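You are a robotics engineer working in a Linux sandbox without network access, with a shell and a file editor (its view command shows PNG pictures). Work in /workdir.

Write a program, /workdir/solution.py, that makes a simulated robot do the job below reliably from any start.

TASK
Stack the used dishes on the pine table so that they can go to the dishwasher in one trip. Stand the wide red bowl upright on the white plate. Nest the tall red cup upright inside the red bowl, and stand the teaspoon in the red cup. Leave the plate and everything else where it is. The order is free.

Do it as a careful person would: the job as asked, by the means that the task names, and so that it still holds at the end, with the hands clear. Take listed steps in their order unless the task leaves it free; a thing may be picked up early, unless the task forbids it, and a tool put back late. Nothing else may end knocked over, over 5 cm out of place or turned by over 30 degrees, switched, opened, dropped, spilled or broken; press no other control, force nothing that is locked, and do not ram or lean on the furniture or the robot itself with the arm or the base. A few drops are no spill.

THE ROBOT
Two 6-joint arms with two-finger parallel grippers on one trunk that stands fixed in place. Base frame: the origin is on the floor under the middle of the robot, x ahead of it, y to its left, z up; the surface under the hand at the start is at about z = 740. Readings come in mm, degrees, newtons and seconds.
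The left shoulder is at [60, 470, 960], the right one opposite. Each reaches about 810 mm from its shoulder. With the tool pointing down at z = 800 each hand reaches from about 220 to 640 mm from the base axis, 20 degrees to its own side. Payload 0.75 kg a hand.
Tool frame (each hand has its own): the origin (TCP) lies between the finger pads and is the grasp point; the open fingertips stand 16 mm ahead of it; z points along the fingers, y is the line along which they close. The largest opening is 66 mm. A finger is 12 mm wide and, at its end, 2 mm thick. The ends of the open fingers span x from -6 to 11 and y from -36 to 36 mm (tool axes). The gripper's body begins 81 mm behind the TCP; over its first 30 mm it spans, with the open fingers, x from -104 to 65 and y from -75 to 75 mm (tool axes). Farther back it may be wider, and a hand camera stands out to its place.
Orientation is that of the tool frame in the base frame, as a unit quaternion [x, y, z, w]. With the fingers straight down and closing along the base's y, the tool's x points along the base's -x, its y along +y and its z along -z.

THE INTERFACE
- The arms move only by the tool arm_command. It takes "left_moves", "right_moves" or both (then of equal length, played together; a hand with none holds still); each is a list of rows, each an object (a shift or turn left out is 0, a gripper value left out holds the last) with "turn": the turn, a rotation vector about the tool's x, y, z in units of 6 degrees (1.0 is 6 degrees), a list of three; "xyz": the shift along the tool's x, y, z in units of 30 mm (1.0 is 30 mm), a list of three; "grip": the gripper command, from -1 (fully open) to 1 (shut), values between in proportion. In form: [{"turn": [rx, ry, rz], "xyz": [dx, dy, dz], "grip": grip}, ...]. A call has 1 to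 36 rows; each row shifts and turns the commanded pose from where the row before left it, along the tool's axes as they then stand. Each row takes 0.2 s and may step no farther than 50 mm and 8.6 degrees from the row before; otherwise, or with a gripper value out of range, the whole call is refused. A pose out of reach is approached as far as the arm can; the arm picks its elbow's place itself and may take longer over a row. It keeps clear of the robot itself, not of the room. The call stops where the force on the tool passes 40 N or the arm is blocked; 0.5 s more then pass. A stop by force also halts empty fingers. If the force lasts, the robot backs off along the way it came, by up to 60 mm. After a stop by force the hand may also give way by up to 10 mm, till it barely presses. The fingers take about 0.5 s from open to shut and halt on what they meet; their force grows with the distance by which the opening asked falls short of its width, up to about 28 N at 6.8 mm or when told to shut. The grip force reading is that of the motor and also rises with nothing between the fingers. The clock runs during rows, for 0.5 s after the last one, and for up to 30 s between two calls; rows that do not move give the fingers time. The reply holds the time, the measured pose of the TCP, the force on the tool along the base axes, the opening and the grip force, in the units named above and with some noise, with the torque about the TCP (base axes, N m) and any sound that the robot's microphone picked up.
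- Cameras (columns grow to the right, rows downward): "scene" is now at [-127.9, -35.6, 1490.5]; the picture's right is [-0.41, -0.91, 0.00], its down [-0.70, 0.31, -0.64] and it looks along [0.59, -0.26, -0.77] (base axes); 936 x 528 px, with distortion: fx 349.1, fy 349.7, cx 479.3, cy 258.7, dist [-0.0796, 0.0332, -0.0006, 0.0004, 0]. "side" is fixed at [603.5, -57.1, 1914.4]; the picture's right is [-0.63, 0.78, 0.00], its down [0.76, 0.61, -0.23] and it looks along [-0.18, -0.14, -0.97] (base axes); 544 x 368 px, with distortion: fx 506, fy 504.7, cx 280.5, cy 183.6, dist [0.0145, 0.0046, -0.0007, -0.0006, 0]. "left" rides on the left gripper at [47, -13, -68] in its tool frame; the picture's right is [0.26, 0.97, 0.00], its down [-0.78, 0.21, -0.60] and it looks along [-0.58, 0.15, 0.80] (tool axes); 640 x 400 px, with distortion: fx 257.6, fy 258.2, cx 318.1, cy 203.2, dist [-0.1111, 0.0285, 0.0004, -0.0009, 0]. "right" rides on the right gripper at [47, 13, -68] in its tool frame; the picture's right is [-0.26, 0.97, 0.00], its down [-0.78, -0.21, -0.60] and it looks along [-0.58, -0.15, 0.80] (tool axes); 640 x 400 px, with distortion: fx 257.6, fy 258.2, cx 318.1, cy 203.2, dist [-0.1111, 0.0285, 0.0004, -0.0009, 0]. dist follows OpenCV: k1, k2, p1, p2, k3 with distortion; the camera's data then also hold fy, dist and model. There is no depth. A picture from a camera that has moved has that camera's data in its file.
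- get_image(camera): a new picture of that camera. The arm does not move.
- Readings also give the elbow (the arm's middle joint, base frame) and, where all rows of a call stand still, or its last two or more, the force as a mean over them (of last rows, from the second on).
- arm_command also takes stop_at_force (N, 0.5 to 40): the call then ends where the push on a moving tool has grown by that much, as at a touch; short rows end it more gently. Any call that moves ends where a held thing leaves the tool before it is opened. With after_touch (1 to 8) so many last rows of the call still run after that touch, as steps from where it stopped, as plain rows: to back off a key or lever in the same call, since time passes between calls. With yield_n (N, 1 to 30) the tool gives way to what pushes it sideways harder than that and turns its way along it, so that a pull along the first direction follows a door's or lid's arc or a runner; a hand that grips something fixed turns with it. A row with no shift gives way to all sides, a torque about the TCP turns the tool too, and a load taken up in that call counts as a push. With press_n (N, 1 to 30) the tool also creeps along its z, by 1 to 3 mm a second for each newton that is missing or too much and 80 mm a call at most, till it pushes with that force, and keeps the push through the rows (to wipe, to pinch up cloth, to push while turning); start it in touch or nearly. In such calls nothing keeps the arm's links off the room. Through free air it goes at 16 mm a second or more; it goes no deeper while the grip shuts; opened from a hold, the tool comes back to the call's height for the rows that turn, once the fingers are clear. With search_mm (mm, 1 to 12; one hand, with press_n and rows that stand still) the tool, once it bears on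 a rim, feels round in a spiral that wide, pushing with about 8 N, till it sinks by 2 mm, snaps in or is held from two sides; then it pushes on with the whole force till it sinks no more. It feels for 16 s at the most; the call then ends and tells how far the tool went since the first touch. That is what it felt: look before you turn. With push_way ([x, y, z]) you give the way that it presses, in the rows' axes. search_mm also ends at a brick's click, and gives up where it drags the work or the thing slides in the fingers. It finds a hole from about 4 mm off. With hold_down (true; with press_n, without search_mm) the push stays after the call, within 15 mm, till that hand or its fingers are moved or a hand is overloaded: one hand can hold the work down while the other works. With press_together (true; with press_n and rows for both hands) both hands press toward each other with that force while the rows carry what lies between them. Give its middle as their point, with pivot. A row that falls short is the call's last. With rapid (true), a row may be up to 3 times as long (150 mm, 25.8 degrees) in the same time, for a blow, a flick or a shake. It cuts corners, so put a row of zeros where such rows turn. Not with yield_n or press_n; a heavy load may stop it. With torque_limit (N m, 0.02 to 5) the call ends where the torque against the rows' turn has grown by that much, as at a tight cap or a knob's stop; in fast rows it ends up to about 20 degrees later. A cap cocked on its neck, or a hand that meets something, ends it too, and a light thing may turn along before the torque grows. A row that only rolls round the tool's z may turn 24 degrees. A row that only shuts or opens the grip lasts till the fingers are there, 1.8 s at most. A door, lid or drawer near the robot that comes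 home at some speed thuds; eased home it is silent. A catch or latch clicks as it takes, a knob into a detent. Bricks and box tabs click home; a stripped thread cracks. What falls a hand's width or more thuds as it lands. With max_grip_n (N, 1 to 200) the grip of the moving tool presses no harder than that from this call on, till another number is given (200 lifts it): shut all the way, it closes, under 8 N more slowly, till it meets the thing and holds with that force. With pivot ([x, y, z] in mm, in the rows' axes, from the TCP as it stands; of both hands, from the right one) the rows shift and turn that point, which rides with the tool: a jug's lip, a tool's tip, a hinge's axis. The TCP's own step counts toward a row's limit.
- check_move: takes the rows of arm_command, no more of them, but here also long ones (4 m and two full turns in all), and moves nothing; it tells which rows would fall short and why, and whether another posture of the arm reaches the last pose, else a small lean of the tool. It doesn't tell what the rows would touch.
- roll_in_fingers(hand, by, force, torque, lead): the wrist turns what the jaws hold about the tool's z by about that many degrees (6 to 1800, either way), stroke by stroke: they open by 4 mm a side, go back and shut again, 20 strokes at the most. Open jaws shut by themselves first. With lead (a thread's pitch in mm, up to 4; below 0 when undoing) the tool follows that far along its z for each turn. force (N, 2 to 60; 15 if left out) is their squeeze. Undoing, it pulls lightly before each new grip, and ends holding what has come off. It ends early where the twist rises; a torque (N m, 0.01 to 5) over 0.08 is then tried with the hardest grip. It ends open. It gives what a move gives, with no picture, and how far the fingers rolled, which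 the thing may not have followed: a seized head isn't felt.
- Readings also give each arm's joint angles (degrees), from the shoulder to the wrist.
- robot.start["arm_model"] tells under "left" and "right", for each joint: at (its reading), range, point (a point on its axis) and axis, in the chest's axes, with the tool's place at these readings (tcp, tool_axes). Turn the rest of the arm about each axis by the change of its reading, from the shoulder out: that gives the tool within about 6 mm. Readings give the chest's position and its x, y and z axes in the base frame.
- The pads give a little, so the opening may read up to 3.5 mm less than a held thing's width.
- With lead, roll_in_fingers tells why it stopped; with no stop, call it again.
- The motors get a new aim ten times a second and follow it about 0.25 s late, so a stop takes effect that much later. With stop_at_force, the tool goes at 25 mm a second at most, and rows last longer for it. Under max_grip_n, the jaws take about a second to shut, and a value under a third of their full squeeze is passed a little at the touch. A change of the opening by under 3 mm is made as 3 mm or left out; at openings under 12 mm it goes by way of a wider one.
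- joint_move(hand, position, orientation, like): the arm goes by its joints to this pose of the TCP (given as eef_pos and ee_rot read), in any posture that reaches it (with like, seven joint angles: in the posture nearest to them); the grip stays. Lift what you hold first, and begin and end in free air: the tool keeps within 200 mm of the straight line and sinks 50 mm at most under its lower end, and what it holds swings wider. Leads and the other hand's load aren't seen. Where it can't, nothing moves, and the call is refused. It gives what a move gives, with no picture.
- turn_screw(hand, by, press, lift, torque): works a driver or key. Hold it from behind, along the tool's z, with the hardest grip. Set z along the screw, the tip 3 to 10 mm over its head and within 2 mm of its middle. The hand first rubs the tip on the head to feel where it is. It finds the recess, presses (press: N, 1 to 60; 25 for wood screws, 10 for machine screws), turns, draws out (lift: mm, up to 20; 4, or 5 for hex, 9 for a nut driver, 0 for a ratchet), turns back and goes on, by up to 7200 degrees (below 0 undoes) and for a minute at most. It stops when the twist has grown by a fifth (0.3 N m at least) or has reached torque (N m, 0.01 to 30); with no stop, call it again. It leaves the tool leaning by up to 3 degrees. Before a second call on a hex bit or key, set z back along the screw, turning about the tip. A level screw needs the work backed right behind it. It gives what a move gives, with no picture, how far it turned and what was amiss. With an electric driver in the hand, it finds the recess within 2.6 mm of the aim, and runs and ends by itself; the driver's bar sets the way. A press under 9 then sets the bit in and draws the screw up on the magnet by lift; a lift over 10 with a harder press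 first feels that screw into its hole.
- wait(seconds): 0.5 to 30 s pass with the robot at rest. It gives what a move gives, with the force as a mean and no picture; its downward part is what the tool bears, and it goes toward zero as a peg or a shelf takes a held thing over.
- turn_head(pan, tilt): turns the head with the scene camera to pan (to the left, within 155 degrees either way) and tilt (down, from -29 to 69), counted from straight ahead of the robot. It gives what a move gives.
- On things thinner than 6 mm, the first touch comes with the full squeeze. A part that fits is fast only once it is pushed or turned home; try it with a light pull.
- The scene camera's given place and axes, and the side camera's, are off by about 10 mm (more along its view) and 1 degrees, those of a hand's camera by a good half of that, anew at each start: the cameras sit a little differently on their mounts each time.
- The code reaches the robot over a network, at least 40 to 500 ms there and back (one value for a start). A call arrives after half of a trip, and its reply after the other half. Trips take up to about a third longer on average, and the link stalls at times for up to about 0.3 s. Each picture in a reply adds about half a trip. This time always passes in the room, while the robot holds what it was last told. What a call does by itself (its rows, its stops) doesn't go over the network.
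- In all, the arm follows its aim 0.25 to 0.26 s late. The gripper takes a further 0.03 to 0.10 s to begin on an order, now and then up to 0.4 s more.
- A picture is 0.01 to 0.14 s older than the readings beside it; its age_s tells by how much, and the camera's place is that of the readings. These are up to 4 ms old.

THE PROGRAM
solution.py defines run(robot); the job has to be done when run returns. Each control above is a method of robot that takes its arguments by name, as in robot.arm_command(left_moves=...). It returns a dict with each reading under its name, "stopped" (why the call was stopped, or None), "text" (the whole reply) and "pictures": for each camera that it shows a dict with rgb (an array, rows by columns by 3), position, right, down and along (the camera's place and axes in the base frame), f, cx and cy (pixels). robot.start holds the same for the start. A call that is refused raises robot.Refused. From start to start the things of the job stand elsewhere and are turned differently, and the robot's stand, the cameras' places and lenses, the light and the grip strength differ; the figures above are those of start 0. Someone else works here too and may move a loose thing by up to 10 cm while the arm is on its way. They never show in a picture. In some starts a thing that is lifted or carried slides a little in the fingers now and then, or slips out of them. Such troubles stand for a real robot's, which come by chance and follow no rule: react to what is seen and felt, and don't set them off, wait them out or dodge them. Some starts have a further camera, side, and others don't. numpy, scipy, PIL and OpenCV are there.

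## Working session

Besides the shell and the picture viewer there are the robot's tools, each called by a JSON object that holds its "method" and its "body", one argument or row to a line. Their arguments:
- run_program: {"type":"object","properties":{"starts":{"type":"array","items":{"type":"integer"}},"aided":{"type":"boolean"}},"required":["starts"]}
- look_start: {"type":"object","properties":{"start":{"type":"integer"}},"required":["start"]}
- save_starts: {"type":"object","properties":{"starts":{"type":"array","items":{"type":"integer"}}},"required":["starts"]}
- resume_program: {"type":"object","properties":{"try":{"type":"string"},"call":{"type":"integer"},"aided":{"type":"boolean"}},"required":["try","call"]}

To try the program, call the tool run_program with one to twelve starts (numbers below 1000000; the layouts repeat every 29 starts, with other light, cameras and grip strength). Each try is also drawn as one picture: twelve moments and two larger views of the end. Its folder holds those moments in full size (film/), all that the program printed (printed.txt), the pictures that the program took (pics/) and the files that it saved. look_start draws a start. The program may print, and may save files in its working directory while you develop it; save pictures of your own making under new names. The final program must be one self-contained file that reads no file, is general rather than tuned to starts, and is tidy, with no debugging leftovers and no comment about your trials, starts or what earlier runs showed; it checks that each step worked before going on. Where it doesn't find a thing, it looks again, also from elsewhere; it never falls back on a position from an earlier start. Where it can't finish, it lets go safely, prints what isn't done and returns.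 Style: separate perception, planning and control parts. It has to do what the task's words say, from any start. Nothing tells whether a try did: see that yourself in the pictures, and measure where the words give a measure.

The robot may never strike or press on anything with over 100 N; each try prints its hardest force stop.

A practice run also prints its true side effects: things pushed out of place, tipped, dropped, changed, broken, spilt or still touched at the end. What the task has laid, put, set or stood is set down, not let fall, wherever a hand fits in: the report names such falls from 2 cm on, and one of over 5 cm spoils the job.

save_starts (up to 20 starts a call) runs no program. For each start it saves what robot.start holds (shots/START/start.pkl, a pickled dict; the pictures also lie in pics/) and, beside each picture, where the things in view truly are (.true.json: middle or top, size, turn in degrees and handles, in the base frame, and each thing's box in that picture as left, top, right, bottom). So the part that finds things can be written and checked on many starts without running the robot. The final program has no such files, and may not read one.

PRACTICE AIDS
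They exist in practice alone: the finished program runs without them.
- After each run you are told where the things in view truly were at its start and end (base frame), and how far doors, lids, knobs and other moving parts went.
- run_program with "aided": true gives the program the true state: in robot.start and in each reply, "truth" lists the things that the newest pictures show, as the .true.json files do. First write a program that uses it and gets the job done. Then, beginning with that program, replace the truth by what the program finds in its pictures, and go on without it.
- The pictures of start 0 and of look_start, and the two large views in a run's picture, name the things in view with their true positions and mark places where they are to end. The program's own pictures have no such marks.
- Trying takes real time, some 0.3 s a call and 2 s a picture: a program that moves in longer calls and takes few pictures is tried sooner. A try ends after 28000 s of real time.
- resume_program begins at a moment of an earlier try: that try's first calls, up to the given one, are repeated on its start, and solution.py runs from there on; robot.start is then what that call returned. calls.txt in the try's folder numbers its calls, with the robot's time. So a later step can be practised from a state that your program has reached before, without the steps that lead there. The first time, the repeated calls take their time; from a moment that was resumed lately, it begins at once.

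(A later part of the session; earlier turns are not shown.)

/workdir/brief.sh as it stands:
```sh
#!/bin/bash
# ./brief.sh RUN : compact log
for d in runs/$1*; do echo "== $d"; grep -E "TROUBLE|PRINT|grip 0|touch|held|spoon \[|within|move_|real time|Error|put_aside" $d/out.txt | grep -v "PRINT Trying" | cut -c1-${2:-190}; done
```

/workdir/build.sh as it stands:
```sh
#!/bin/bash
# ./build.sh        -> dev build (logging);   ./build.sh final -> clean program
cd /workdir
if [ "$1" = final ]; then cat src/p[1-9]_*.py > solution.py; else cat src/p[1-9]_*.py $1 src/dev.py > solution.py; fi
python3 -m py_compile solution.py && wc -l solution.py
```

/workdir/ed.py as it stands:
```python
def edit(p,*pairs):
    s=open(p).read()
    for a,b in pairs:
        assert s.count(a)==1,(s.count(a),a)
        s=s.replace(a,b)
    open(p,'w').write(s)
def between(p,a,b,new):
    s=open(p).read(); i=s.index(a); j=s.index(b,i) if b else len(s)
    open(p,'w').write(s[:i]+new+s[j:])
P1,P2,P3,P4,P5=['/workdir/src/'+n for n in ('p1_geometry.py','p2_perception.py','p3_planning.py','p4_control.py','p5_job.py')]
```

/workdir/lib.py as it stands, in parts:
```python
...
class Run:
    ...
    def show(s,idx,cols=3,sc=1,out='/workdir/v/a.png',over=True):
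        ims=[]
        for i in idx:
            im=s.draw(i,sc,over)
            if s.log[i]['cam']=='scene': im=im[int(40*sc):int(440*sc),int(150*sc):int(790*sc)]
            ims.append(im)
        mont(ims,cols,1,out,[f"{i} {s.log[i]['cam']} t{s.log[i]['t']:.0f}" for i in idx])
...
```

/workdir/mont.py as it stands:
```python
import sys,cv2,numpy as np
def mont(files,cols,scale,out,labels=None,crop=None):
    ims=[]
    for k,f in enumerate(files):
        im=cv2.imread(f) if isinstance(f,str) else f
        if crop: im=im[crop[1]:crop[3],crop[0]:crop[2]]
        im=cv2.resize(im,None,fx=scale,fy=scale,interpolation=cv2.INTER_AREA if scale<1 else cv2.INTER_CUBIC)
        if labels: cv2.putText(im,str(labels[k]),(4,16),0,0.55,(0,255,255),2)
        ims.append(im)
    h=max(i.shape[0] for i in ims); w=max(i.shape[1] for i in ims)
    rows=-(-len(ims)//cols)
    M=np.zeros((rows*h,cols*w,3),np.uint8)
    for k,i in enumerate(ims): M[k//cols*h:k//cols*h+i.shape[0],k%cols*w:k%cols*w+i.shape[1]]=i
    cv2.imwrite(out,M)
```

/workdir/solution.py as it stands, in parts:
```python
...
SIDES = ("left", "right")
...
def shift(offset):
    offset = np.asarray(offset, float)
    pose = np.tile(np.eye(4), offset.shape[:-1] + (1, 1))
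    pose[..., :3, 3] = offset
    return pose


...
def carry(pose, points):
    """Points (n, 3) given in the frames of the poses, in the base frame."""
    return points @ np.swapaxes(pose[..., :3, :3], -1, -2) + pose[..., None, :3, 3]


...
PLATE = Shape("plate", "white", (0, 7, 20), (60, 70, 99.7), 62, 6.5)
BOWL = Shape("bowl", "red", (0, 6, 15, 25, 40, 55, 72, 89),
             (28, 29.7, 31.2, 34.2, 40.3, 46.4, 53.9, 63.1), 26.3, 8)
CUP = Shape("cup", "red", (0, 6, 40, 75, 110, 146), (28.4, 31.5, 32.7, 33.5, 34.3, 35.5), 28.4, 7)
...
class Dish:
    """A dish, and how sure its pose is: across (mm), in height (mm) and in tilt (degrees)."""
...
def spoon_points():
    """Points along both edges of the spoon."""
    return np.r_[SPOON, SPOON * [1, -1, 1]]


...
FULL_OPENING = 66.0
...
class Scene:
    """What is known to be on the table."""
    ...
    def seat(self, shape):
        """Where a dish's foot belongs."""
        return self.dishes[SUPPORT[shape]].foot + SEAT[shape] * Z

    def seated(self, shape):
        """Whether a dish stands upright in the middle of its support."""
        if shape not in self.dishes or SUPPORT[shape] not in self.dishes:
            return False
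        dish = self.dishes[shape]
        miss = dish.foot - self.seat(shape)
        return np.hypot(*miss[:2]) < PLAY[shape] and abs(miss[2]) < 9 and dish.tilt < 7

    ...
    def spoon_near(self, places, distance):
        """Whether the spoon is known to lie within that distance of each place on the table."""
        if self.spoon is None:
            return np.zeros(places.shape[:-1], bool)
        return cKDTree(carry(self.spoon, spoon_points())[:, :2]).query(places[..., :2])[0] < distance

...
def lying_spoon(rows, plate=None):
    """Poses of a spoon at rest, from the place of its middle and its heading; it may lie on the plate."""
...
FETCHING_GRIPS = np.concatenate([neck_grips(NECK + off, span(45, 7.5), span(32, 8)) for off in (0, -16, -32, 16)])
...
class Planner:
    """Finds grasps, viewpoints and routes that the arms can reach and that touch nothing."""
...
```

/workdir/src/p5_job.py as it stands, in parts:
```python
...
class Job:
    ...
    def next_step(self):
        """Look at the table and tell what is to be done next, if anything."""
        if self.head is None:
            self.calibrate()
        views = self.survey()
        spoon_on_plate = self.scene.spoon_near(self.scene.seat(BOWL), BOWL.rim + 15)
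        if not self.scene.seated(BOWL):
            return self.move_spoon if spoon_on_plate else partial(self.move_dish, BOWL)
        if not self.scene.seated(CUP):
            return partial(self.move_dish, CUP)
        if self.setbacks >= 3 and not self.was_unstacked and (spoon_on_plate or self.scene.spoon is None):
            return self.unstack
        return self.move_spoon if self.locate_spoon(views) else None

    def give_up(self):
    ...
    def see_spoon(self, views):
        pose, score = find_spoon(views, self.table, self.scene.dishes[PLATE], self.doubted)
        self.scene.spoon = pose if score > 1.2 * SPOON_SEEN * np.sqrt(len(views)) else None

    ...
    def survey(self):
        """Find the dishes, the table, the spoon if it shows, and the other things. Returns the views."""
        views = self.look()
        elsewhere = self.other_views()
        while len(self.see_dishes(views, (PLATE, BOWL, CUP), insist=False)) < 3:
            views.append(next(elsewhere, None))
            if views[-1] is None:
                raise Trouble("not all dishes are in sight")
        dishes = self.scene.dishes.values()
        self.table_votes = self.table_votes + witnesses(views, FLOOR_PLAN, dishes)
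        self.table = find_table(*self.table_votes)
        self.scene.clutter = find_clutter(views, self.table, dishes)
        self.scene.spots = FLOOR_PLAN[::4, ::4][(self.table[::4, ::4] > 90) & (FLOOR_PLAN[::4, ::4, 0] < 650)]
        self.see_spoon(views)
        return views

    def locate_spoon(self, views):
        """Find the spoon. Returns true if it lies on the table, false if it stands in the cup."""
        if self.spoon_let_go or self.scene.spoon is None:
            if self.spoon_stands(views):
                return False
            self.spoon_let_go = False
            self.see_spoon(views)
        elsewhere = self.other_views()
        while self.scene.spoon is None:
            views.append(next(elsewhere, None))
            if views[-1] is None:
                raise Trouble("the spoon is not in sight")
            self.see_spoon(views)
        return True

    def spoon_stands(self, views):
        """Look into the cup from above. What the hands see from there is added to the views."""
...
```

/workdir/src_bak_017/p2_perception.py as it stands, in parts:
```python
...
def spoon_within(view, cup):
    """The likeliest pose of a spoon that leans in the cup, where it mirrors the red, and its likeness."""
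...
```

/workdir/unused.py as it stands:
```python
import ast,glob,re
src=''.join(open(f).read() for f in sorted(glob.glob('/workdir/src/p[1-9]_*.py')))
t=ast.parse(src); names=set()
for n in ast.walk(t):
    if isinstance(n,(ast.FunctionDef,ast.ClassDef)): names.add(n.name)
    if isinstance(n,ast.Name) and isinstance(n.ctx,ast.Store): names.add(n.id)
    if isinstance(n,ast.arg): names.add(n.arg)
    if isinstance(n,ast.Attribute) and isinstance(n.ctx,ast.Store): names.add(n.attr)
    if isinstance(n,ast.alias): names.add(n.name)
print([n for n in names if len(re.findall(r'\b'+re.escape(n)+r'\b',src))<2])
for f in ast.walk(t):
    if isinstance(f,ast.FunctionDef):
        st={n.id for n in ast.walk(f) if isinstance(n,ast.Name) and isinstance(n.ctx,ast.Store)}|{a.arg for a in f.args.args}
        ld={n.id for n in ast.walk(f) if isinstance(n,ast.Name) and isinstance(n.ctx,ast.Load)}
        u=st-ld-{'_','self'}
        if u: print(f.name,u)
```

```bash
cd /workdir; cp solution.py /tmp/dev63.py; cp final_055.py solution.py; ./brief.sh 063 200
```

```text
== runs/063_start48211
[ 237.4]    spoon ['s9', 'l10', 'r11'] 0.61 [445.    1.2 755.6] yaw -97 z 751 err[ -80.  -143.8    8.6] T(-57.0, 13, [737.0, 758.0])
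[ 237.4] move_spoon
[ 237.4] TROUBLE no hand can take the spoon
[ 237.4]    spoon ['s12', 'l13', 'r14'] 0.46 [440.6 -15.1 759.3] yaw 74 z 755 err[ -84.4 -160.1   12.3] T(-57.0, 13, [737.0, 758.0])
[ 255.8]    within ['l16'] 0.0 off axis 7
[ 265.2]    within ['r18'] 0.0 off axis 9
[ 265.2]    spoon ['s12', 'l13', 'r14', 'l16', 'r18'] 1.22 [523.1 143.  747. ] yaw -55 z 742 err[-1.9 -2.   0. ] T(-57.0, 13, [737.0, 758.0])
[ 265.2] move_spoon
[ 273.1]    spoon ['l19'] 0.61 [522.4 145.5 747. ] yaw -54 z 742 err[-2.6  0.5  0. ] T(-57.0, 13, [737.0, 758.0])
[ 278.0]    spoon ['l20'] 0.64 [520.1 149.8 747. ] yaw -53 z 742 err[-4.9  4.8  0. ] T(-57.0, 13, [737.0, 758.0])
[ 282.6]    touch [516.5 149.6 756.6] [-0.7, 1.3, 12.3] tips 738.7
[ 284.8]    left grip 0 -> 5.3 33.3 [516.  150.1 756.4] F [-4.7, 2.9, 4.2]
[ 301.8]    held ['s21', 'l22', 'r23'] 0.82 [ 291.5 -160.5  920.4] yaw -178 z 888 err[ 7.5 -4.5 -1.6] T(-168.0, 62, [867.0, 977.0]) change [-0.   1.5  1. ] hold [63.  -1.  18.3]
[ 301.8]    held ['s21', 'l22', 'r23'] 0.66 [ 292.7 -156.5  924.5] yaw 170 z 898 err[ 8.7 -0.5  2.5] T(-168.0, 62, [867.0, 977.0]) change [-0.  -5.5  0. ] hold [67.7  0.5 -0.1]
[ 313.3] TROUBLE the right arm stopped: stopped in row 1 (left hand): the held thing left the tool; the commanded pose is now the measured one
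[ 314.3]    right grip 0 -> 0.0 23.0 [ 339.5 -160.5  938.1] F [-1.0, -1.9, 0.1]
[ 315.2]    right grip 0 -> 0.0 22.8 [ 339.5 -160.5  938.1] F [-1.3, -0.9, 0.1]
[ 315.2] TROUBLE the right hand has missed the handle
[ 318.7] put_aside
[ 332.0]    touch [ 285.1 -144.8  751.7] [-9.6, 20.1, 10.0] tips 735.2
[ 348.0]    spoon ['s24', 'l25', 'r26'] 1.03 [ 260.7 -348.4  747. ] yaw 69 z 742 err[-2.3 -2.4  0. ] T(67.0, 13, [737.0, 758.0])
[ 348.0] move_spoon
[ 356.3]    spoon ['r27'] 0.53 [ 259.  -348.1  747. ] yaw 67 z 742 err[-4.  -2.1  0. ] T(67.0, 13, [737.0, 758.0])
[ 360.2]    spoon ['r28'] 0.52 [ 258.2 -349.1  747. ] yaw 67 z 742 err[-4.8 -3.1  0. ] T(67.0, 13, [737.0, 758.0])
[ 365.6]    touch [ 259.2 -351.9  761. ] [2.1, 2.4, 6.9] tips 741.8
[ 367.8]    right grip 0 -> 1.9 33.3 [ 257.6 -352.8  761.8] F [1.6, 1.2, 0.4]
[ 369.5]    held ['s29', 'l30', 'r31'] 0.52 [ 251.9 -354.8  785.4] yaw 54 z 775 err[-4.1 -3.8 -4.6] T(55.0, 70, [771.0, 808.0]) change [-0.1  3.5  0.5] hold [ 65.1 -12.5   9.6]
[ 369.5]    held ['s29', 'l30', 'r31'] 0.42 [ 248.2 -352.3  798.9] yaw 73 z 784 err[-7.8 -1.3  8.9] T(55.0, 70, [771.0, 808.0]) change [-0.3 -2.   1.5] hold [62.9  1.3 10.7]
[ 389.6]    held ['s32', 'l33', 'r34'] 0.39 [ 335.5 -126.9  825. ] yaw -93 z 788 err[-2.5 -3.9  6. ] T(-88.0, 84, [772.0, 867.0]) change [-0.2  2.5  1. ] hold [61.1 -5.8  9.6]
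[ 389.6]    held ['s32', 'l33', 'r34'] 0.30 [ 341.2 -117.9  821.5] yaw -75 z 786 err[3.2 5.1 2.5] T(-88.0, 84, [772.0, 867.0]) change [ 0.1 -4.5 -1. ] hold [67.2 13.3  8.7]
[ 399.3]    left grip 0 -> 1.9 33.4 [334.8 -79.6 849.3] F [2.0, -0.9, 4.8]
[ 403.6]    held ['s35', 'l36', 'r37'] 0.54 [ 335.1 -117.9  820.1] yaw -92 z 779 err[0.1 4.1 7.1] T(-93.0, 85, [762.0, 864.0]) change [-0.5 -0.5  5.5] hold [28.5 -5.2  4.8]
[ 403.6]    held ['s35', 'l36', 'r37'] 0.38 [ 336.1 -121.   816.3] yaw -79 z 773 err[1.1 1.  3.3] T(-93.0, 85, [762.0, 864.0]) change [ 0.9 -0.5 -8.5] hold [23.9  4.4  1.5]
[ 431.1] TROUBLE the left arm stopped: stopped in row 2 (left hand): the held thing left the tool; the commanded pose is now the measured one
[ 431.1] put_aside
[ 455.0]    touch [ 312.8 -163.3  767.2] [-7.5, 15.9, 8.3] tips 755.3
[ 470.6]    spoon ['s38', 'l39', 'r40'] 0.63 [445.8   4.  755.9] yaw -96 z 753 err[-172.2  -33.     4.9] T(-5.0, 174, [737.0, 765.0])
[ 470.6] move_aside cup
[ 499.0]    right grip 0 -> 5.9 33.2 [445.6  14.5 906.1] F [-3.8, -2.9, 4.1]
[ 519.1]    touch [ 580.1 -324.   880.8] [11.4, -0.9, 10.4] tips 867.3
[ 538.2]    spoon ['s54', 'l55', 'r56'] 0.55 [ 618.6 -625.6  747. ] yaw 58 z 742 err[   0.6 -662.6   -4. ] T(-5.0, 174, [737.0, 765.0])
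[ 538.2] move_aside bowl
[ 556.4]    right grip 0 -> 2.5 33.3 [430.2 -12.4 812.2] F [-7.6, -11.9, 2.0]
[ 576.0]    touch [ 351.2 -611.   809.2] [2.3, -2.5, 6.9] tips 793.4
[ 588.6]    spoon ['s70', 'l71', 'r72'] 0.70 [600.3  28.6 756.7] yaw -7 z 747 err[-17.7  -8.4   5.7] T(-5.0, 174, [737.0, 765.0])
[ 588.6]    spoon ['s73', 'l74', 'r75'] 0.69 [600.5  28.6 756.7] yaw -6 z 747 err[-17.5  -8.4   5.7] T(-5.0, 174, [737.0, 765.0])
[ 588.6] move_spoon
[ 597.1]    spoon ['l76'] 0.72 [601.3  32.2 757.2] yaw -4 z 748 err[-16.7  -4.8   6.2] T(-5.0, 174, [737.0, 765.0])
[ 601.1]    spoon ['l77'] 0.49 [601.1  31.9 757.1] yaw -5 z 748 err[-16.9  -5.1   6.1] T(-5.0, 174, [737.0, 765.0])
[ 606.8]    touch [582.8  37.2 761.5] [-10.5, 10.0, 9.0] tips 741.3
[ 609.0]    left grip 0 -> 6.8 32.8 [583.3  36.9 762.2] F [-5.8, 6.7, 6.2]
[ 619.5]    touch [511.1 153.1 756.8] [-9.2, 12.0, 10.0] tips 738.6
[ 633.0]    spoon ['s78', 'l79', 'r80'] 0.61 [567.6 -35.6 754.8] yaw -112 z 743 err[  21.6 -205.6    6.8] T(17.0, 176, [737.0, 759.0])
[ 633.0] move_dish bowl
[ 647.7]    right grip 0 -> 3.1 32.7 [ 359.8 -612.7  812.8] F [0.8, -2.6, 4.2]
[ 671.8]    touch [458.1 -57.9 817.9] [3.6, 3.4, 7.6] tips 801.7
[ 687.8]    spoon ['s97', 'l98', 'r99'] 0.58 [439.3 -14.8 756.5] yaw -98 z 749 err[-106.7 -184.8    8.5] T(17.0, 176, [737.0, 759.0])
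[ 687.8] move_dish cup
[ 705.6]    right grip 0 -> 5.9 32.9 [ 583.7 -314.   875.1] F [6.0, 0.2, 5.9]
[ 752.1]    spoon ['s116', 'l117', 'r118'] 0.58 [437.8 -13.3 756.6] yaw -98 z 752 err[-108.2 -183.3    8.6] T(17.0, 176, [737.0, 759.0])
[ 752.1] move_spoon
[ 752.1] TROUBLE no hand can take the spoon
[ 752.1]    spoon ['s119', 'l120', 'r121'] 0.53 [433.5 -20.9 758.8] yaw 70 z 754 err[-112.5 -190.9   10.8] T(17.0, 176, [737.0, 759.0])
[ 769.9]    within ['r123'] 0.0 off axis 10
[ 778.9]    within ['l125'] 0.0 off axis 10
[ 778.9]    spoon ['s119', 'l120', 'r121', 'r123', 'l125'] 1.04 [536.6 160.4 747. ] yaw 11 z 742 err[-9.4 -9.6 -1. ] T(17.0, 176, [737.0, 759.0])
[ 778.9] move_spoon
[ 787.0]    spoon ['l126'] 0.77 [535.1 157.7 747. ] yaw 17 z 742 err[-10.9 -12.3  -1. ] T(17.0, 176, [737.0, 759.0])
[ 790.9]    spoon ['l127'] 0.70 [533.1 157.4 747. ] yaw 14 z 742 err[-12.9 -12.6  -1. ] T(17.0, 176, [737.0, 759.0])
[ 796.7]    touch [529.1 156.7 756.6] [-3.2, 1.9, 11.2] tips 738.8
[ 798.9]    left grip 0 -> 5.9 32.5 [528.8 157.5 756. ] F [-15.4, 12.9, 5.0]
[ 817.1]    held ['s128', 'l129', 'r130'] 0.78 [ 321.3 -157.3  929.3] yaw -148 z 875 err[ 6.3 -4.3  4.3] T(-148.0, 115, [861.0, 988.0]) change [0. 2. 0.] hold [58.   0.  11.7]
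[ 817.1]    held ['s128', 'l129', 'r130'] 0.68 [ 323.7 -154.9  934.7] yaw -155 z 881 err[ 8.7 -1.9  9.7] T(-148.0, 115, [861.0, 988.0]) change [ -0. -14.   0.] hold [64.7 -0.   2.8]
[ 829.5]    right grip 0 -> 1.6 33.4 [ 349.5 -137.8  973.4] F [-10.9, -4.3, 0.1]
[ 835.3]    held ['s131', 'l132', 'r133'] 0.96 [ 321.2 -158.1  922.3] yaw -147 z 868 err[ 1.2 -4.1  3.3] T(-152.0, 118, [857.0, 981.0]) change [0. 0. 0.] hold [13.8  3.1  9.4]
[ 835.3]    held ['s131', 'l132', 'r133'] 1.01 [ 324.4 -156.3  926.9] yaw -156 z 876 err[ 4.4 -2.3  7.9] T(-152.0, 118, [857.0, 981.0]) change [ 0.1  0.5 -1. ] hold [20.8 -3.8 -3.8]
[ 850.3]    held ['s134', 'l135'] 0.60 [472.7  -5.5 994.2] yaw -93 z 924 err[-0.3 -7.5 10.2] T(-141.0, 90, [913.0, 1055.0]) change [-0.1 -0.   1.5] hold [19.8  3.1  9.4]
[ 850.3]    held ['s134', 'l135'] 0.45 [471.4 -15.9 989. ] yaw -117 z 919 err[ -1.6 -17.9   5. ] T(-141.0, 90, [913.0, 1055.0]) change [0. 1. 0.] hold [14.1  5.9 -5.2]
[ 855.4]    held ['s137', 'l138'] 0.74 [ 473.1   -7.1 1008.5] yaw -128 z 938 err[-0.9 -9.1  7.5] T(160.0, 94, [931.0, 1072.0]) change [-0.1 -0.   1. ] hold [17.8  0.8  9.4]
[ 855.4]    held ['s137', 'l138'] 0.59 [ 472.2   -8.2 1008.3] yaw 140 z 938 err[ -1.8 -10.2   7.3] T(160.0, 94, [931.0, 1072.0]) change [ 0.   4.5 -0. ] hold [18.3  1.4 -2.2]
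[ 881.5]    spoon ['s140', 'l141', 'r142'] 0.56 [437.  -19.3 756.7] yaw -98 z 750 err[-46.  -32.3 -82.3] T(-149.0, 91, [767.0, 910.0])
[ 892.8]    within ['r144'] 0.23 off axis 10
[ 892.8] PRINT Done: the bowl is on the plate, the cup in the bowl and the spoon in the cup.
[ 892.8] real time 1649 pictures 145
```

View /workdir/runs/063_start48211/film.png

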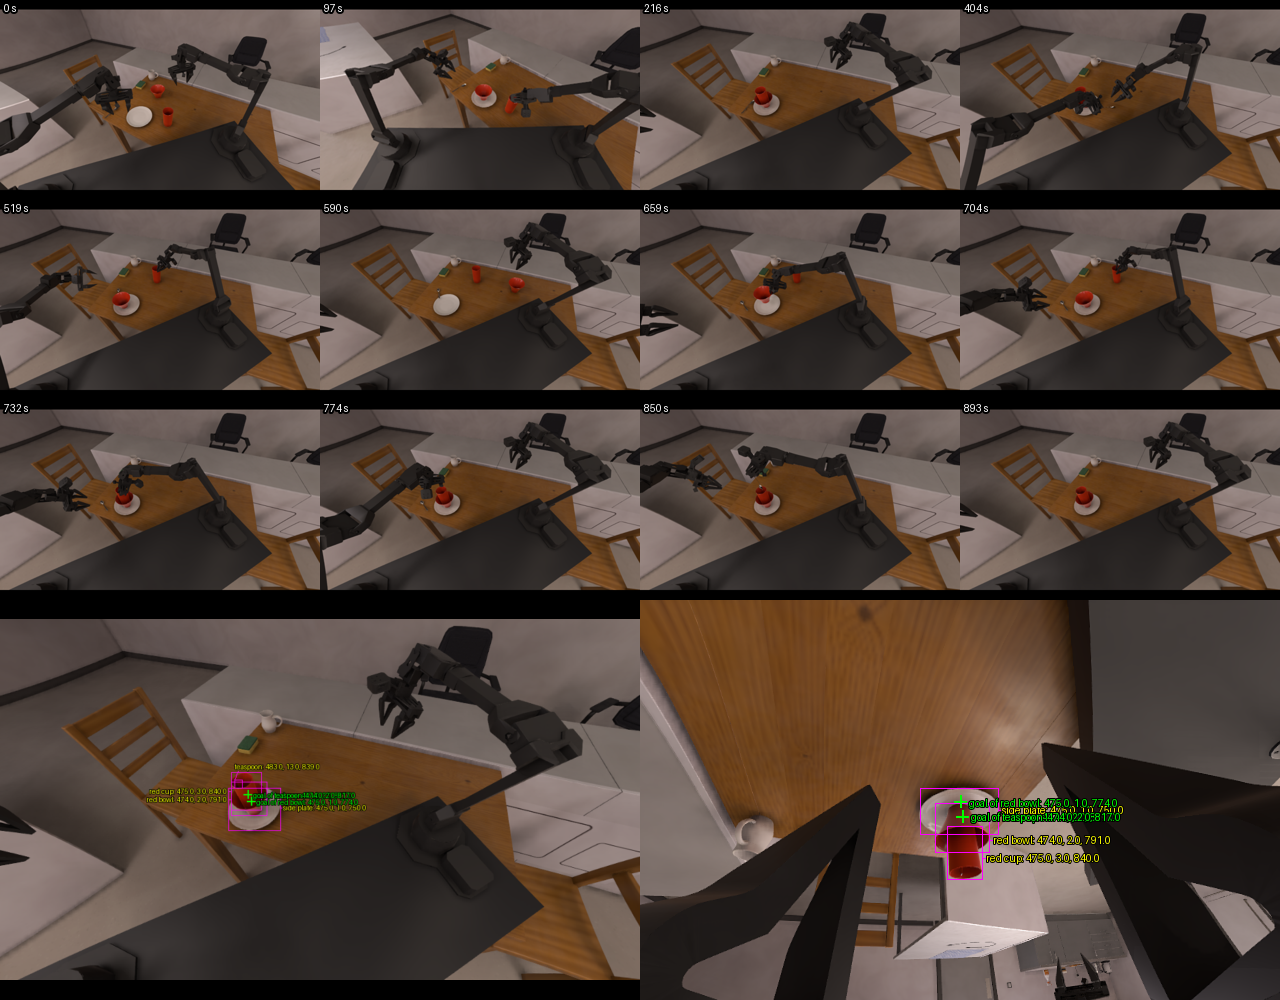

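```bash
cd /workdir; cat > e82.py <<'EOF'
from ed import *
edit(P5,('''        spoon_on_plate = self.scene.spoon_near(self.scene.seat(BOWL), BOWL.rim + 15)
        if not self.scene.seated(BOWL):
            return self.move_spoon if spoon_on_plate else partial(self.move_dish, BOWL)
        if not self.scene.seated(CUP):
            return partial(self.move_dish, CUP)
        if self.setbacks >= 3 and not self.was_unstacked and (spoon_on_plate or self.scene.spoon is None):
            return self.unstack
        return self.move_spoon if self.locate_spoon(views) else None
''','''        spoon_within = partial(self.scene.spoon_near, self.scene.dishes[PLATE].foot)
        if not self.scene.seated(BOWL):
            return self.move_spoon if spoon_within(BOWL.rim + 15) else partial(self.move_dish, BOWL)
        if not self.scene.seated(CUP):
            return partial(self.move_dish, CUP)
        if self.spoon_let_go or self.scene.spoon is None or spoon_within(PLATE.rim):  # shadows there may pass for it
            if self.spoon_stands(views):
                return None
            self.spoon_let_go = False
            self.see_spoon(views)
        if self.setbacks >= 3 and not self.was_unstacked and (self.scene.spoon is None or spoon_within(BOWL.rim + 15)):
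            return self.unstack
        self.seek_spoon(views)
        return self.move_spoon
'''),
('''    def locate_spoon(self, views):
        """Find the spoon. Returns true if it lies on the table, false if it stands in the cup."""
        if self.spoon_let_go or self.scene.spoon is None:
            if self.spoon_stands(views):
                return False
            self.spoon_let_go = False
            self.see_spoon(views)
''','''    def seek_spoon(self, views):
        """Add views from other places for as long as the spoon does not show."""
'''),
('''            self.see_spoon(views)
        return True

''','''            self.see_spoon(views)

'''))
EOF
python3 e82.py; ./build.sh final; awk 'length>120' solution.py; python3 unused.py; sed -n '/def next_step/,/def give_up/p;/def seek_spoon/,/---- Dishes/p' src/p5_job.py
cat > t83.py <<'EOF'
# does the way-down check remove grips for ordinary spoon places?  time and feasibility, old against new
from lib import *
import types
r=Run('062_start999983')
i=max(k for k,l in enumerate(r.log) if l.get('spoon') is not None and l['cam']=='scene' and 'tool' not in l and k<55)
rig=r.rig(i); p=Planner(rig)
rng=np.random.default_rng(0)
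G=globals(); new=headroom
for plate in ([317,-145],[473,6],[300,40]):
    foot=np.array([*plate,740.])
    dishes={PLATE:Dish(PLATE,shift(foot)),BOWL:Dish(BOWL,shift(foot+6.5*Z)),CUP:Dish(CUP,shift(foot+25.5*Z))}
    sc=Scene(dishes)
    for lo,hi in ((60,100),(100,130),(130,180),(180,260)):
        cnt=np.zeros(3,int); n=0
        while n<25:
            a=rng.uniform(0,360); d=rng.uniform(lo,hi)
            c=foot[:2]+d*np.array([np.cos(np.radians(a)),np.sin(np.radians(a))])
            sc.spoon=lying_spoon(np.r_[c,rng.uniform(0,360)],dishes[PLATE])
            pts=carry(sc.spoon,spoon_points())
            if np.linalg.norm((pts-foot)[:,:2],axis=1).min()<36 or pts[:,0].min()<215: continue
            n+=1
            for k,f in enumerate((lambda t,s,o: np.full(len(t),99.),new)):
                G['headroom']=f
                picks=[g for s in SIDES for g in p.picks(s,sc,FETCHING_GRIPS)]
                cnt[k]+=bool(picks)
            if picks: cnt[2]+=new(sc.spoon@max(picks,key=lambda x:x[0])[1],sc,FULL_OPENING)<15
        print(plate,(lo,hi),'old',cnt[0],'new',cnt[1],'cramped',cnt[2],'of',n,flush=True)
EOF
time python3 t83.py
```

```text
2264 solution.py
['numpy', 'run']
    def next_step(self):
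        """Look at the table and tell what is to be done next, if anything."""
        if self.head is None:
            self.calibrate()
        views = self.survey()
        spoon_within = partial(self.scene.spoon_near, self.scene.dishes[PLATE].foot)
        if not self.scene.seated(BOWL):
            return self.move_spoon if spoon_within(BOWL.rim + 15) else partial(self.move_dish, BOWL)
        if not self.scene.seated(CUP):
            return partial(self.move_dish, CUP)
        if self.spoon_let_go or self.scene.spoon is None or spoon_within(PLATE.rim):  # shadows there may pass for it
            if self.spoon_stands(views):
                return None
            self.spoon_let_go = False
            self.see_spoon(views)
        if self.setbacks >= 3 and not self.was_unstacked and (self.scene.spoon is None or spoon_within(BOWL.rim + 15)):
            return self.unstack
        self.seek_spoon(views)
        return self.move_spoon

    def give_up(self):
    def seek_spoon(self, views):
        """Add views from other places for as long as the spoon does not show."""
        elsewhere = self.other_views()
        while self.scene.spoon is None:
            views.append(next(elsewhere, None))
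            if views[-1] is None:
                raise Trouble("the spoon is not in sight")
            self.see_spoon(views)

    def spoon_stands(self, views):
        """Look into the cup from above. What the hands see from there is added to the views."""
        for side, joints in self.planner.views_into(self.scene.dishes[CUP], self.scene):
            self.travel(side, joints)
            overview, top_view = self.look(("scene", side))
            views.append(top_view)
            cup = self.see_stack([overview, top_view])
            self.travel(side, self.planner.home(side))
            cover = floor_cover(top_view, cup)
            if cover is not None and cover > 0.1:
                return True
        return False

    # ---- Dishes ----------------------------------------------------------------------
[317, -145] (60, 100) old 14 new 14 cramped 13 of 25
[317, -145] (100, 130) old 25 new 25 cramped 4 of 25
[317, -145] (130, 180) old 25 new 25 cramped 0 of 25
[317, -145] (180, 260) old 25 new 25 cramped 1 of 25
[473, 6] (60, 100) old 14 new 14 cramped 11 of 25
[473, 6] (100, 130) old 22 new 22 cramped 5 of 25
[473, 6] (130, 180) old 21 new 21 cramped 0 of 25
[473, 6] (180, 260) old 21 new 21 cramped 0 of 25
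[300, 40] (60, 100) old 20 new 20 cramped 17 of 25
[300, 40] (100, 130) old 25 new 25 cramped 5 of 25
[300, 40] (130, 180) old 25 new 25 cramped 1 of 25
[300, 40] (180, 260) old 25 new 25 cramped 0 of 25
real	1m24.340s
user	1m10.516s
sys	0m12.128s
```

```bash
cd /workdir; rm -rf src_bak_064; cp -r src src_bak_064; cp solution.py final_064.py
```

```text
(no output)
```

{"method": "run_program", "body": {
  "starts": [4000,4001,4002,4003,4004,4005,4006,4007,4008,4009,4010,4011]
}}

```text
start 4000: the program ran to its end; ended at 251 s after 167 calls; force stops 0; side effects: none; picture: runs/064_start4000/film.png
truly, at the start (base frame, mm): red bowl middle [593.0, -115.0, 785.0], turned -1.0 degrees; side plate middle [309.0, -184.0, 750.0], turned -90.0 degrees; red cup middle [442.0, -392.0, 813.0], turned 66.0 degrees; teaspoon middle [353.0, 57.0, 747.0], turned 59.0 degrees
truly, at the end (base frame, mm): red bowl middle [310.0, -185.0, 791.0], turned 40.0 degrees; side plate middle [309.0, -184.0, 750.0], turned -90.0 degrees; red cup middle [310.0, -185.0, 840.0], turned 66.0 degrees; teaspoon middle [309.0, -176.0, 838.0], turned -66.0 degrees
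Done: the bowl is on the plate, the cup in the bowl and the spoon in the cup.

start 4001: the program ran to its end; ended at 216 s after 176 calls; force stops 0; side effects: none; picture: runs/064_start4001/film.png
truly, at the start (base frame, mm): red bowl middle [617.0, 172.0, 785.0], turned -137.0 degrees; side plate middle [312.0, 38.0, 750.0], turned 88.0 degrees; red cup middle [541.0, -93.0, 813.0], turned -37.0 degrees; teaspoon middle [272.0, 359.0, 747.0], turned -88.0 degrees
truly, at the end (base frame, mm): red bowl middle [313.0, 35.0, 791.0], turned 179.0 degrees; side plate middle [312.0, 38.0, 750.0], turned 88.0 degrees; red cup middle [312.0, 34.0, 840.0], turned -30.0 degrees; teaspoon middle [320.0, 38.0, 838.0], turned -150.0 degrees
Done: the bowl is on the plate, the cup in the bowl and the spoon in the cup.

start 4002: the program ran to its end; ended at 240 s after 180 calls; force stops 0; side effects: none; picture: runs/064_start4002/film.png
truly, at the start (base frame, mm): red bowl middle [544.0, -100.0, 785.0], turned -105.0 degrees; side plate middle [333.0, -312.0, 750.0], turned -75.0 degrees; red cup middle [590.0, -322.0, 813.0], turned -136.0 degrees; teaspoon middle [269.0, -46.0, 747.0], turned -169.0 degrees
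truly, at the end (base frame, mm): red bowl middle [332.0, -312.0, 791.0], turned -57.0 degrees; side plate middle [333.0, -312.0, 750.0], turned -75.0 degrees; red cup middle [332.0, -311.0, 840.0], turned -133.0 degrees; teaspoon middle [319.0, -312.0, 837.0], turned -14.0 degrees
Done: the bowl is on the plate, the cup in the bowl and the spoon in the cup.

start 4003: the program ran to its end; ended at 344 s after 236 calls; force stops 0; side effects: none; picture: runs/064_start4003/film.png
truly, at the start (base frame, mm): red bowl middle [632.0, 217.0, 785.0], turned -43.0 degrees; side plate middle [328.0, 75.0, 750.0], turned 107.0 degrees; red cup middle [478.0, -157.0, 813.0], turned -155.0 degrees; teaspoon middle [297.0, 295.0, 747.0], turned 36.0 degrees
truly, at the end (base frame, mm): red bowl middle [329.0, 71.0, 791.0], turned -87.0 degrees; side plate middle [328.0, 75.0, 750.0], turned 107.0 degrees; red cup middle [323.0, 68.0, 839.0], turned -141.0 degrees; teaspoon middle [311.0, 64.0, 837.0], turned 19.0 degrees
Done: the bowl is on the plate, the cup in the bowl and the spoon in the cup.

start 4004: the program ran to its end; ended at 397 s after 297 calls; force stops 0; side effects: none; picture: runs/064_start4004/film.png
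truly, at the start (base frame, mm): red bowl middle [587.0, -100.0, 785.0], turned -85.0 degrees; side plate middle [320.0, -115.0, 750.0], turned 180.0 degrees; red cup middle [499.0, -239.0, 813.0], turned 36.0 degrees; teaspoon middle [277.0, 72.0, 747.0], turned 88.0 degrees
truly, at the end (base frame, mm): red bowl middle [320.0, -116.0, 791.0], turned -146.0 degrees; side plate middle [320.0, -115.0, 750.0], turned 180.0 degrees; red cup middle [320.0, -116.0, 840.0], turned 42.0 degrees; teaspoon middle [310.0, -120.0, 839.0], turned -11.0 degrees
Trying again: the spoon has moved
Trying again: the spoon has shifted in the fingers
Trying again: the right hand has missed the handle
Done: the bowl is on the plate, the cup in the bowl and the spoon in the cup.

start 4005: the program ran to its end; ended at 251 s after 197 calls; force stops 0; side effects: none; picture: runs/064_start4005/film.png
truly, at the start (base frame, mm): red bowl middle [587.0, 52.0, 785.0], turned 122.0 degrees; side plate middle [287.0, 4.0, 750.0], turned -162.0 degrees; red cup middle [497.0, -200.0, 813.0], turned 109.0 degrees; teaspoon middle [319.0, 227.0, 747.0], turned -10.0 degrees
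truly, at the end (base frame, mm): red bowl middle [288.0, 1.0, 791.0], turned 51.0 degrees; side plate middle [287.0, 4.0, 750.0], turned -162.0 degrees; red cup middle [288.0, 0.0, 840.0], turned 116.0 degrees; teaspoon middle [277.0, 7.0, 839.0], turned -10.0 degrees
Trying again: the bowl has moved
Done: the bowl is on the plate, the cup in the bowl and the spoon in the cup.

start 4006: the program ran to its end; ended at 241 s after 185 calls; force stops 0; side effects: none; picture: runs/064_start4006/film.png
truly, at the start (base frame, mm): red bowl middle [489.0, 107.0, 785.0], turned 139.0 degrees; side plate middle [331.0, -159.0, 750.0], turned 99.0 degrees; red cup middle [629.0, -206.0, 813.0], turned 81.0 degrees; teaspoon middle [325.0, 164.0, 747.0], turned 133.0 degrees
truly, at the end (base frame, mm): red bowl middle [332.0, -163.0, 791.0], turned 141.0 degrees; side plate middle [331.0, -159.0, 750.0], turned 99.0 degrees; red cup middle [332.0, -163.0, 840.0], turned 84.0 degrees; teaspoon middle [344.0, -172.0, 839.0], turned 146.0 degrees
Trying again: the bowl has moved
Done: the bowl is on the plate, the cup in the bowl and the spoon in the cup.

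start 4007: the program ran to its end; ended at 262 s after 178 calls; force stops 0; side effects: none; picture: runs/064_start4007/film.png
truly, at the start (base frame, mm): red bowl middle [531.0, -80.0, 785.0], turned 25.0 degrees; side plate middle [317.0, -145.0, 750.0], turned -86.0 degrees; red cup middle [481.0, -330.0, 813.0], turned -36.0 degrees; teaspoon middle [484.0, 187.0, 747.0], turned 12.0 degrees
truly, at the end (base frame, mm): red bowl middle [319.0, -145.0, 791.0], turned 41.0 degrees; side plate middle [317.0, -145.0, 750.0], turned -86.0 degrees; red cup middle [318.0, -146.0, 840.0], turned -35.0 degrees; teaspoon middle [324.0, -157.0, 839.0], turned 128.0 degrees
Done: the bowl is on the plate, the cup in the bowl and the spoon in the cup.

start 4008: the program ran to its end; ended at 225 s after 184 calls; force stops 0; side effects: none; picture: runs/064_start4008/film.png
truly, at the start (base frame, mm): red bowl middle [540.0, 51.0, 785.0], turned -143.0 degrees; side plate middle [288.0, -202.0, 750.0], turned 105.0 degrees; red cup middle [485.0, -192.0, 813.0], turned -59.0 degrees; teaspoon middle [276.0, 181.0, 747.0], turned -159.0 degrees
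truly, at the end (base frame, mm): red bowl middle [289.0, -203.0, 791.0], turned -140.0 degrees; side plate middle [288.0, -202.0, 750.0], turned 105.0 degrees; red cup middle [289.0, -203.0, 840.0], turned -55.0 degrees; teaspoon middle [299.0, -215.0, 839.0], turned 125.0 degrees
Done: the bowl is on the plate, the cup in the bowl and the spoon in the cup.

start 4009: the program ran to its end; ended at 298 s after 232 calls; force stops 0; side effects: none; picture: runs/064_start4009/film.png
truly, at the start (base frame, mm): red bowl middle [589.0, -18.0, 785.0], turned -56.0 degrees; side plate middle [330.0, -145.0, 750.0], turned 85.0 degrees; red cup middle [524.0, -364.0, 813.0], turned -60.0 degrees; teaspoon middle [320.0, 210.0, 747.0], turned -62.0 degrees
truly, at the end (base frame, mm): red bowl middle [331.0, -149.0, 791.0], turned -37.0 degrees; side plate middle [330.0, -145.0, 750.0], turned 85.0 degrees; red cup middle [330.0, -151.0, 840.0], turned -63.0 degrees; teaspoon middle [335.0, -164.0, 839.0], turned 121.0 degrees
Trying again: the bowl has moved
Done: the bowl is on the plate, the cup in the bowl and the spoon in the cup.

start 4010: the program ran to its end; ended at 263 s after 179 calls; force stops 0; side effects: none; picture: runs/064_start4010/film.png
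truly, at the start (base frame, mm): red bowl middle [613.0, 156.0, 785.0], turned -160.0 degrees; side plate middle [361.0, -16.0, 750.0], turned -95.0 degrees; red cup middle [592.0, -277.0, 813.0], turned 63.0 degrees; teaspoon middle [349.0, 278.0, 747.0], turned 18.0 degrees
truly, at the end (base frame, mm): red bowl middle [362.0, -19.0, 791.0], turned -172.0 degrees; side plate middle [361.0, -16.0, 750.0], turned -95.0 degrees; red cup middle [361.0, -20.0, 839.0], turned 64.0 degrees; teaspoon middle [351.0, -27.0, 839.0], turned 51.0 degrees
Done: the bowl is on the plate, the cup in the bowl and the spoon in the cup.

start 4011: the program ran to its end; ended at 207 s after 171 calls; force stops 0; side effects: none; picture: runs/064_start4011/film.png
truly, at the start (base frame, mm): red bowl middle [572.0, -128.0, 785.0], turned 157.0 degrees; side plate middle [323.0, -171.0, 750.0], turned -37.0 degrees; red cup middle [341.0, -381.0, 813.0], turned -107.0 degrees; teaspoon middle [310.0, 73.0, 747.0], turned -143.0 degrees
truly, at the end (base frame, mm): red bowl middle [323.0, -171.0, 791.0], turned -145.0 degrees; side plate middle [323.0, -171.0, 750.0], turned -37.0 degrees; red cup middle [321.0, -172.0, 840.0], turned -105.0 degrees; teaspoon middle [311.0, -174.0, 838.0], turned -11.0 degrees
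Done: the bowl is on the plate, the cup in the bowl and the spoon in the cup.
```

View /workdir/runs/064_start4003/film.png

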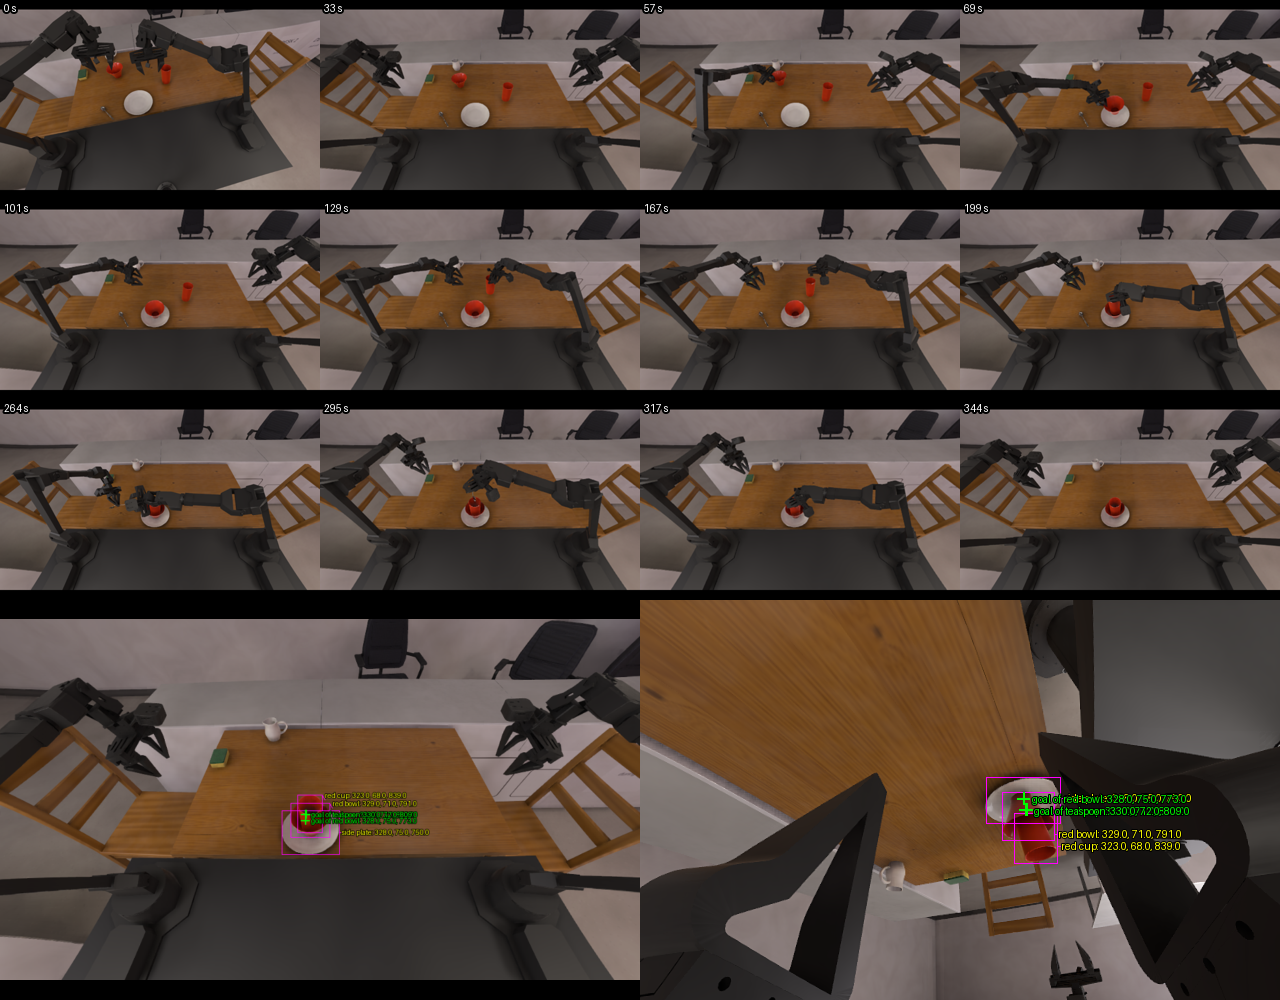

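```bash
cd /workdir; python3 - <<'EOF'
from mont import mont
import cv2,glob,os
d='runs/064_start4004/pics/'
names=sorted(os.path.basename(f)[:-4] for f in glob.glob(d+'*.png'))
sel=[n for n in names if 115<=int(n[:3])<=275]
print(sel)
sel=[n for n in sel if 'scene' not in n]
mont([d+n+'.png' for n in sel],5,0.56,'v/a.png',sel)
d='runs/064_start4003/pics/'
print(sorted(os.path.basename(f)[:-4] for f in glob.glob(d+'*.png'))[-60:])
EOF
```

```text
['115_scene', '116_left', '117_right', '123_scene', '124_left', '125_right', '138_scene', '139_left', '140_right', '143_left', '147_left', '151_scene', '152_left', '153_right', '156_left', '162_left', '174_scene', '175_left', '176_right', '195_scene', '196_left', '197_right', '199_left', '206_left', '214_scene', '215_left', '216_right', '220_scene', '221_left', '222_right', '253_scene', '254_left', '255_right', '257_left', '261_left']
['065_scene', '066_left', '067_right', '078_scene', '079_left', '080_right', '085_scene', '086_right', '093_scene', '094_right', '099_scene', '100_left', '101_right', '107_scene', '108_left', '109_right', '113_scene', '114_left', '115_right', '129_scene', '130_left', '131_right', '135_scene', '136_right', '142_scene', '143_right', '148_scene', '149_left', '150_right', '152_scene', '153_left', '154_right', '164_scene', '165_left', '166_right', '172_scene', '173_left', '174_right', '187_scene', '188_left', '189_right', '191_left', '196_left', '207_scene', '208_left', '209_right', '221_scene', '222_left', '223_right', '228_scene', '229_left', '230_right', '233_scene', '234_left', '235_right', '256_scene', '257_left', '258_right', '260_scene', '261_left']
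```

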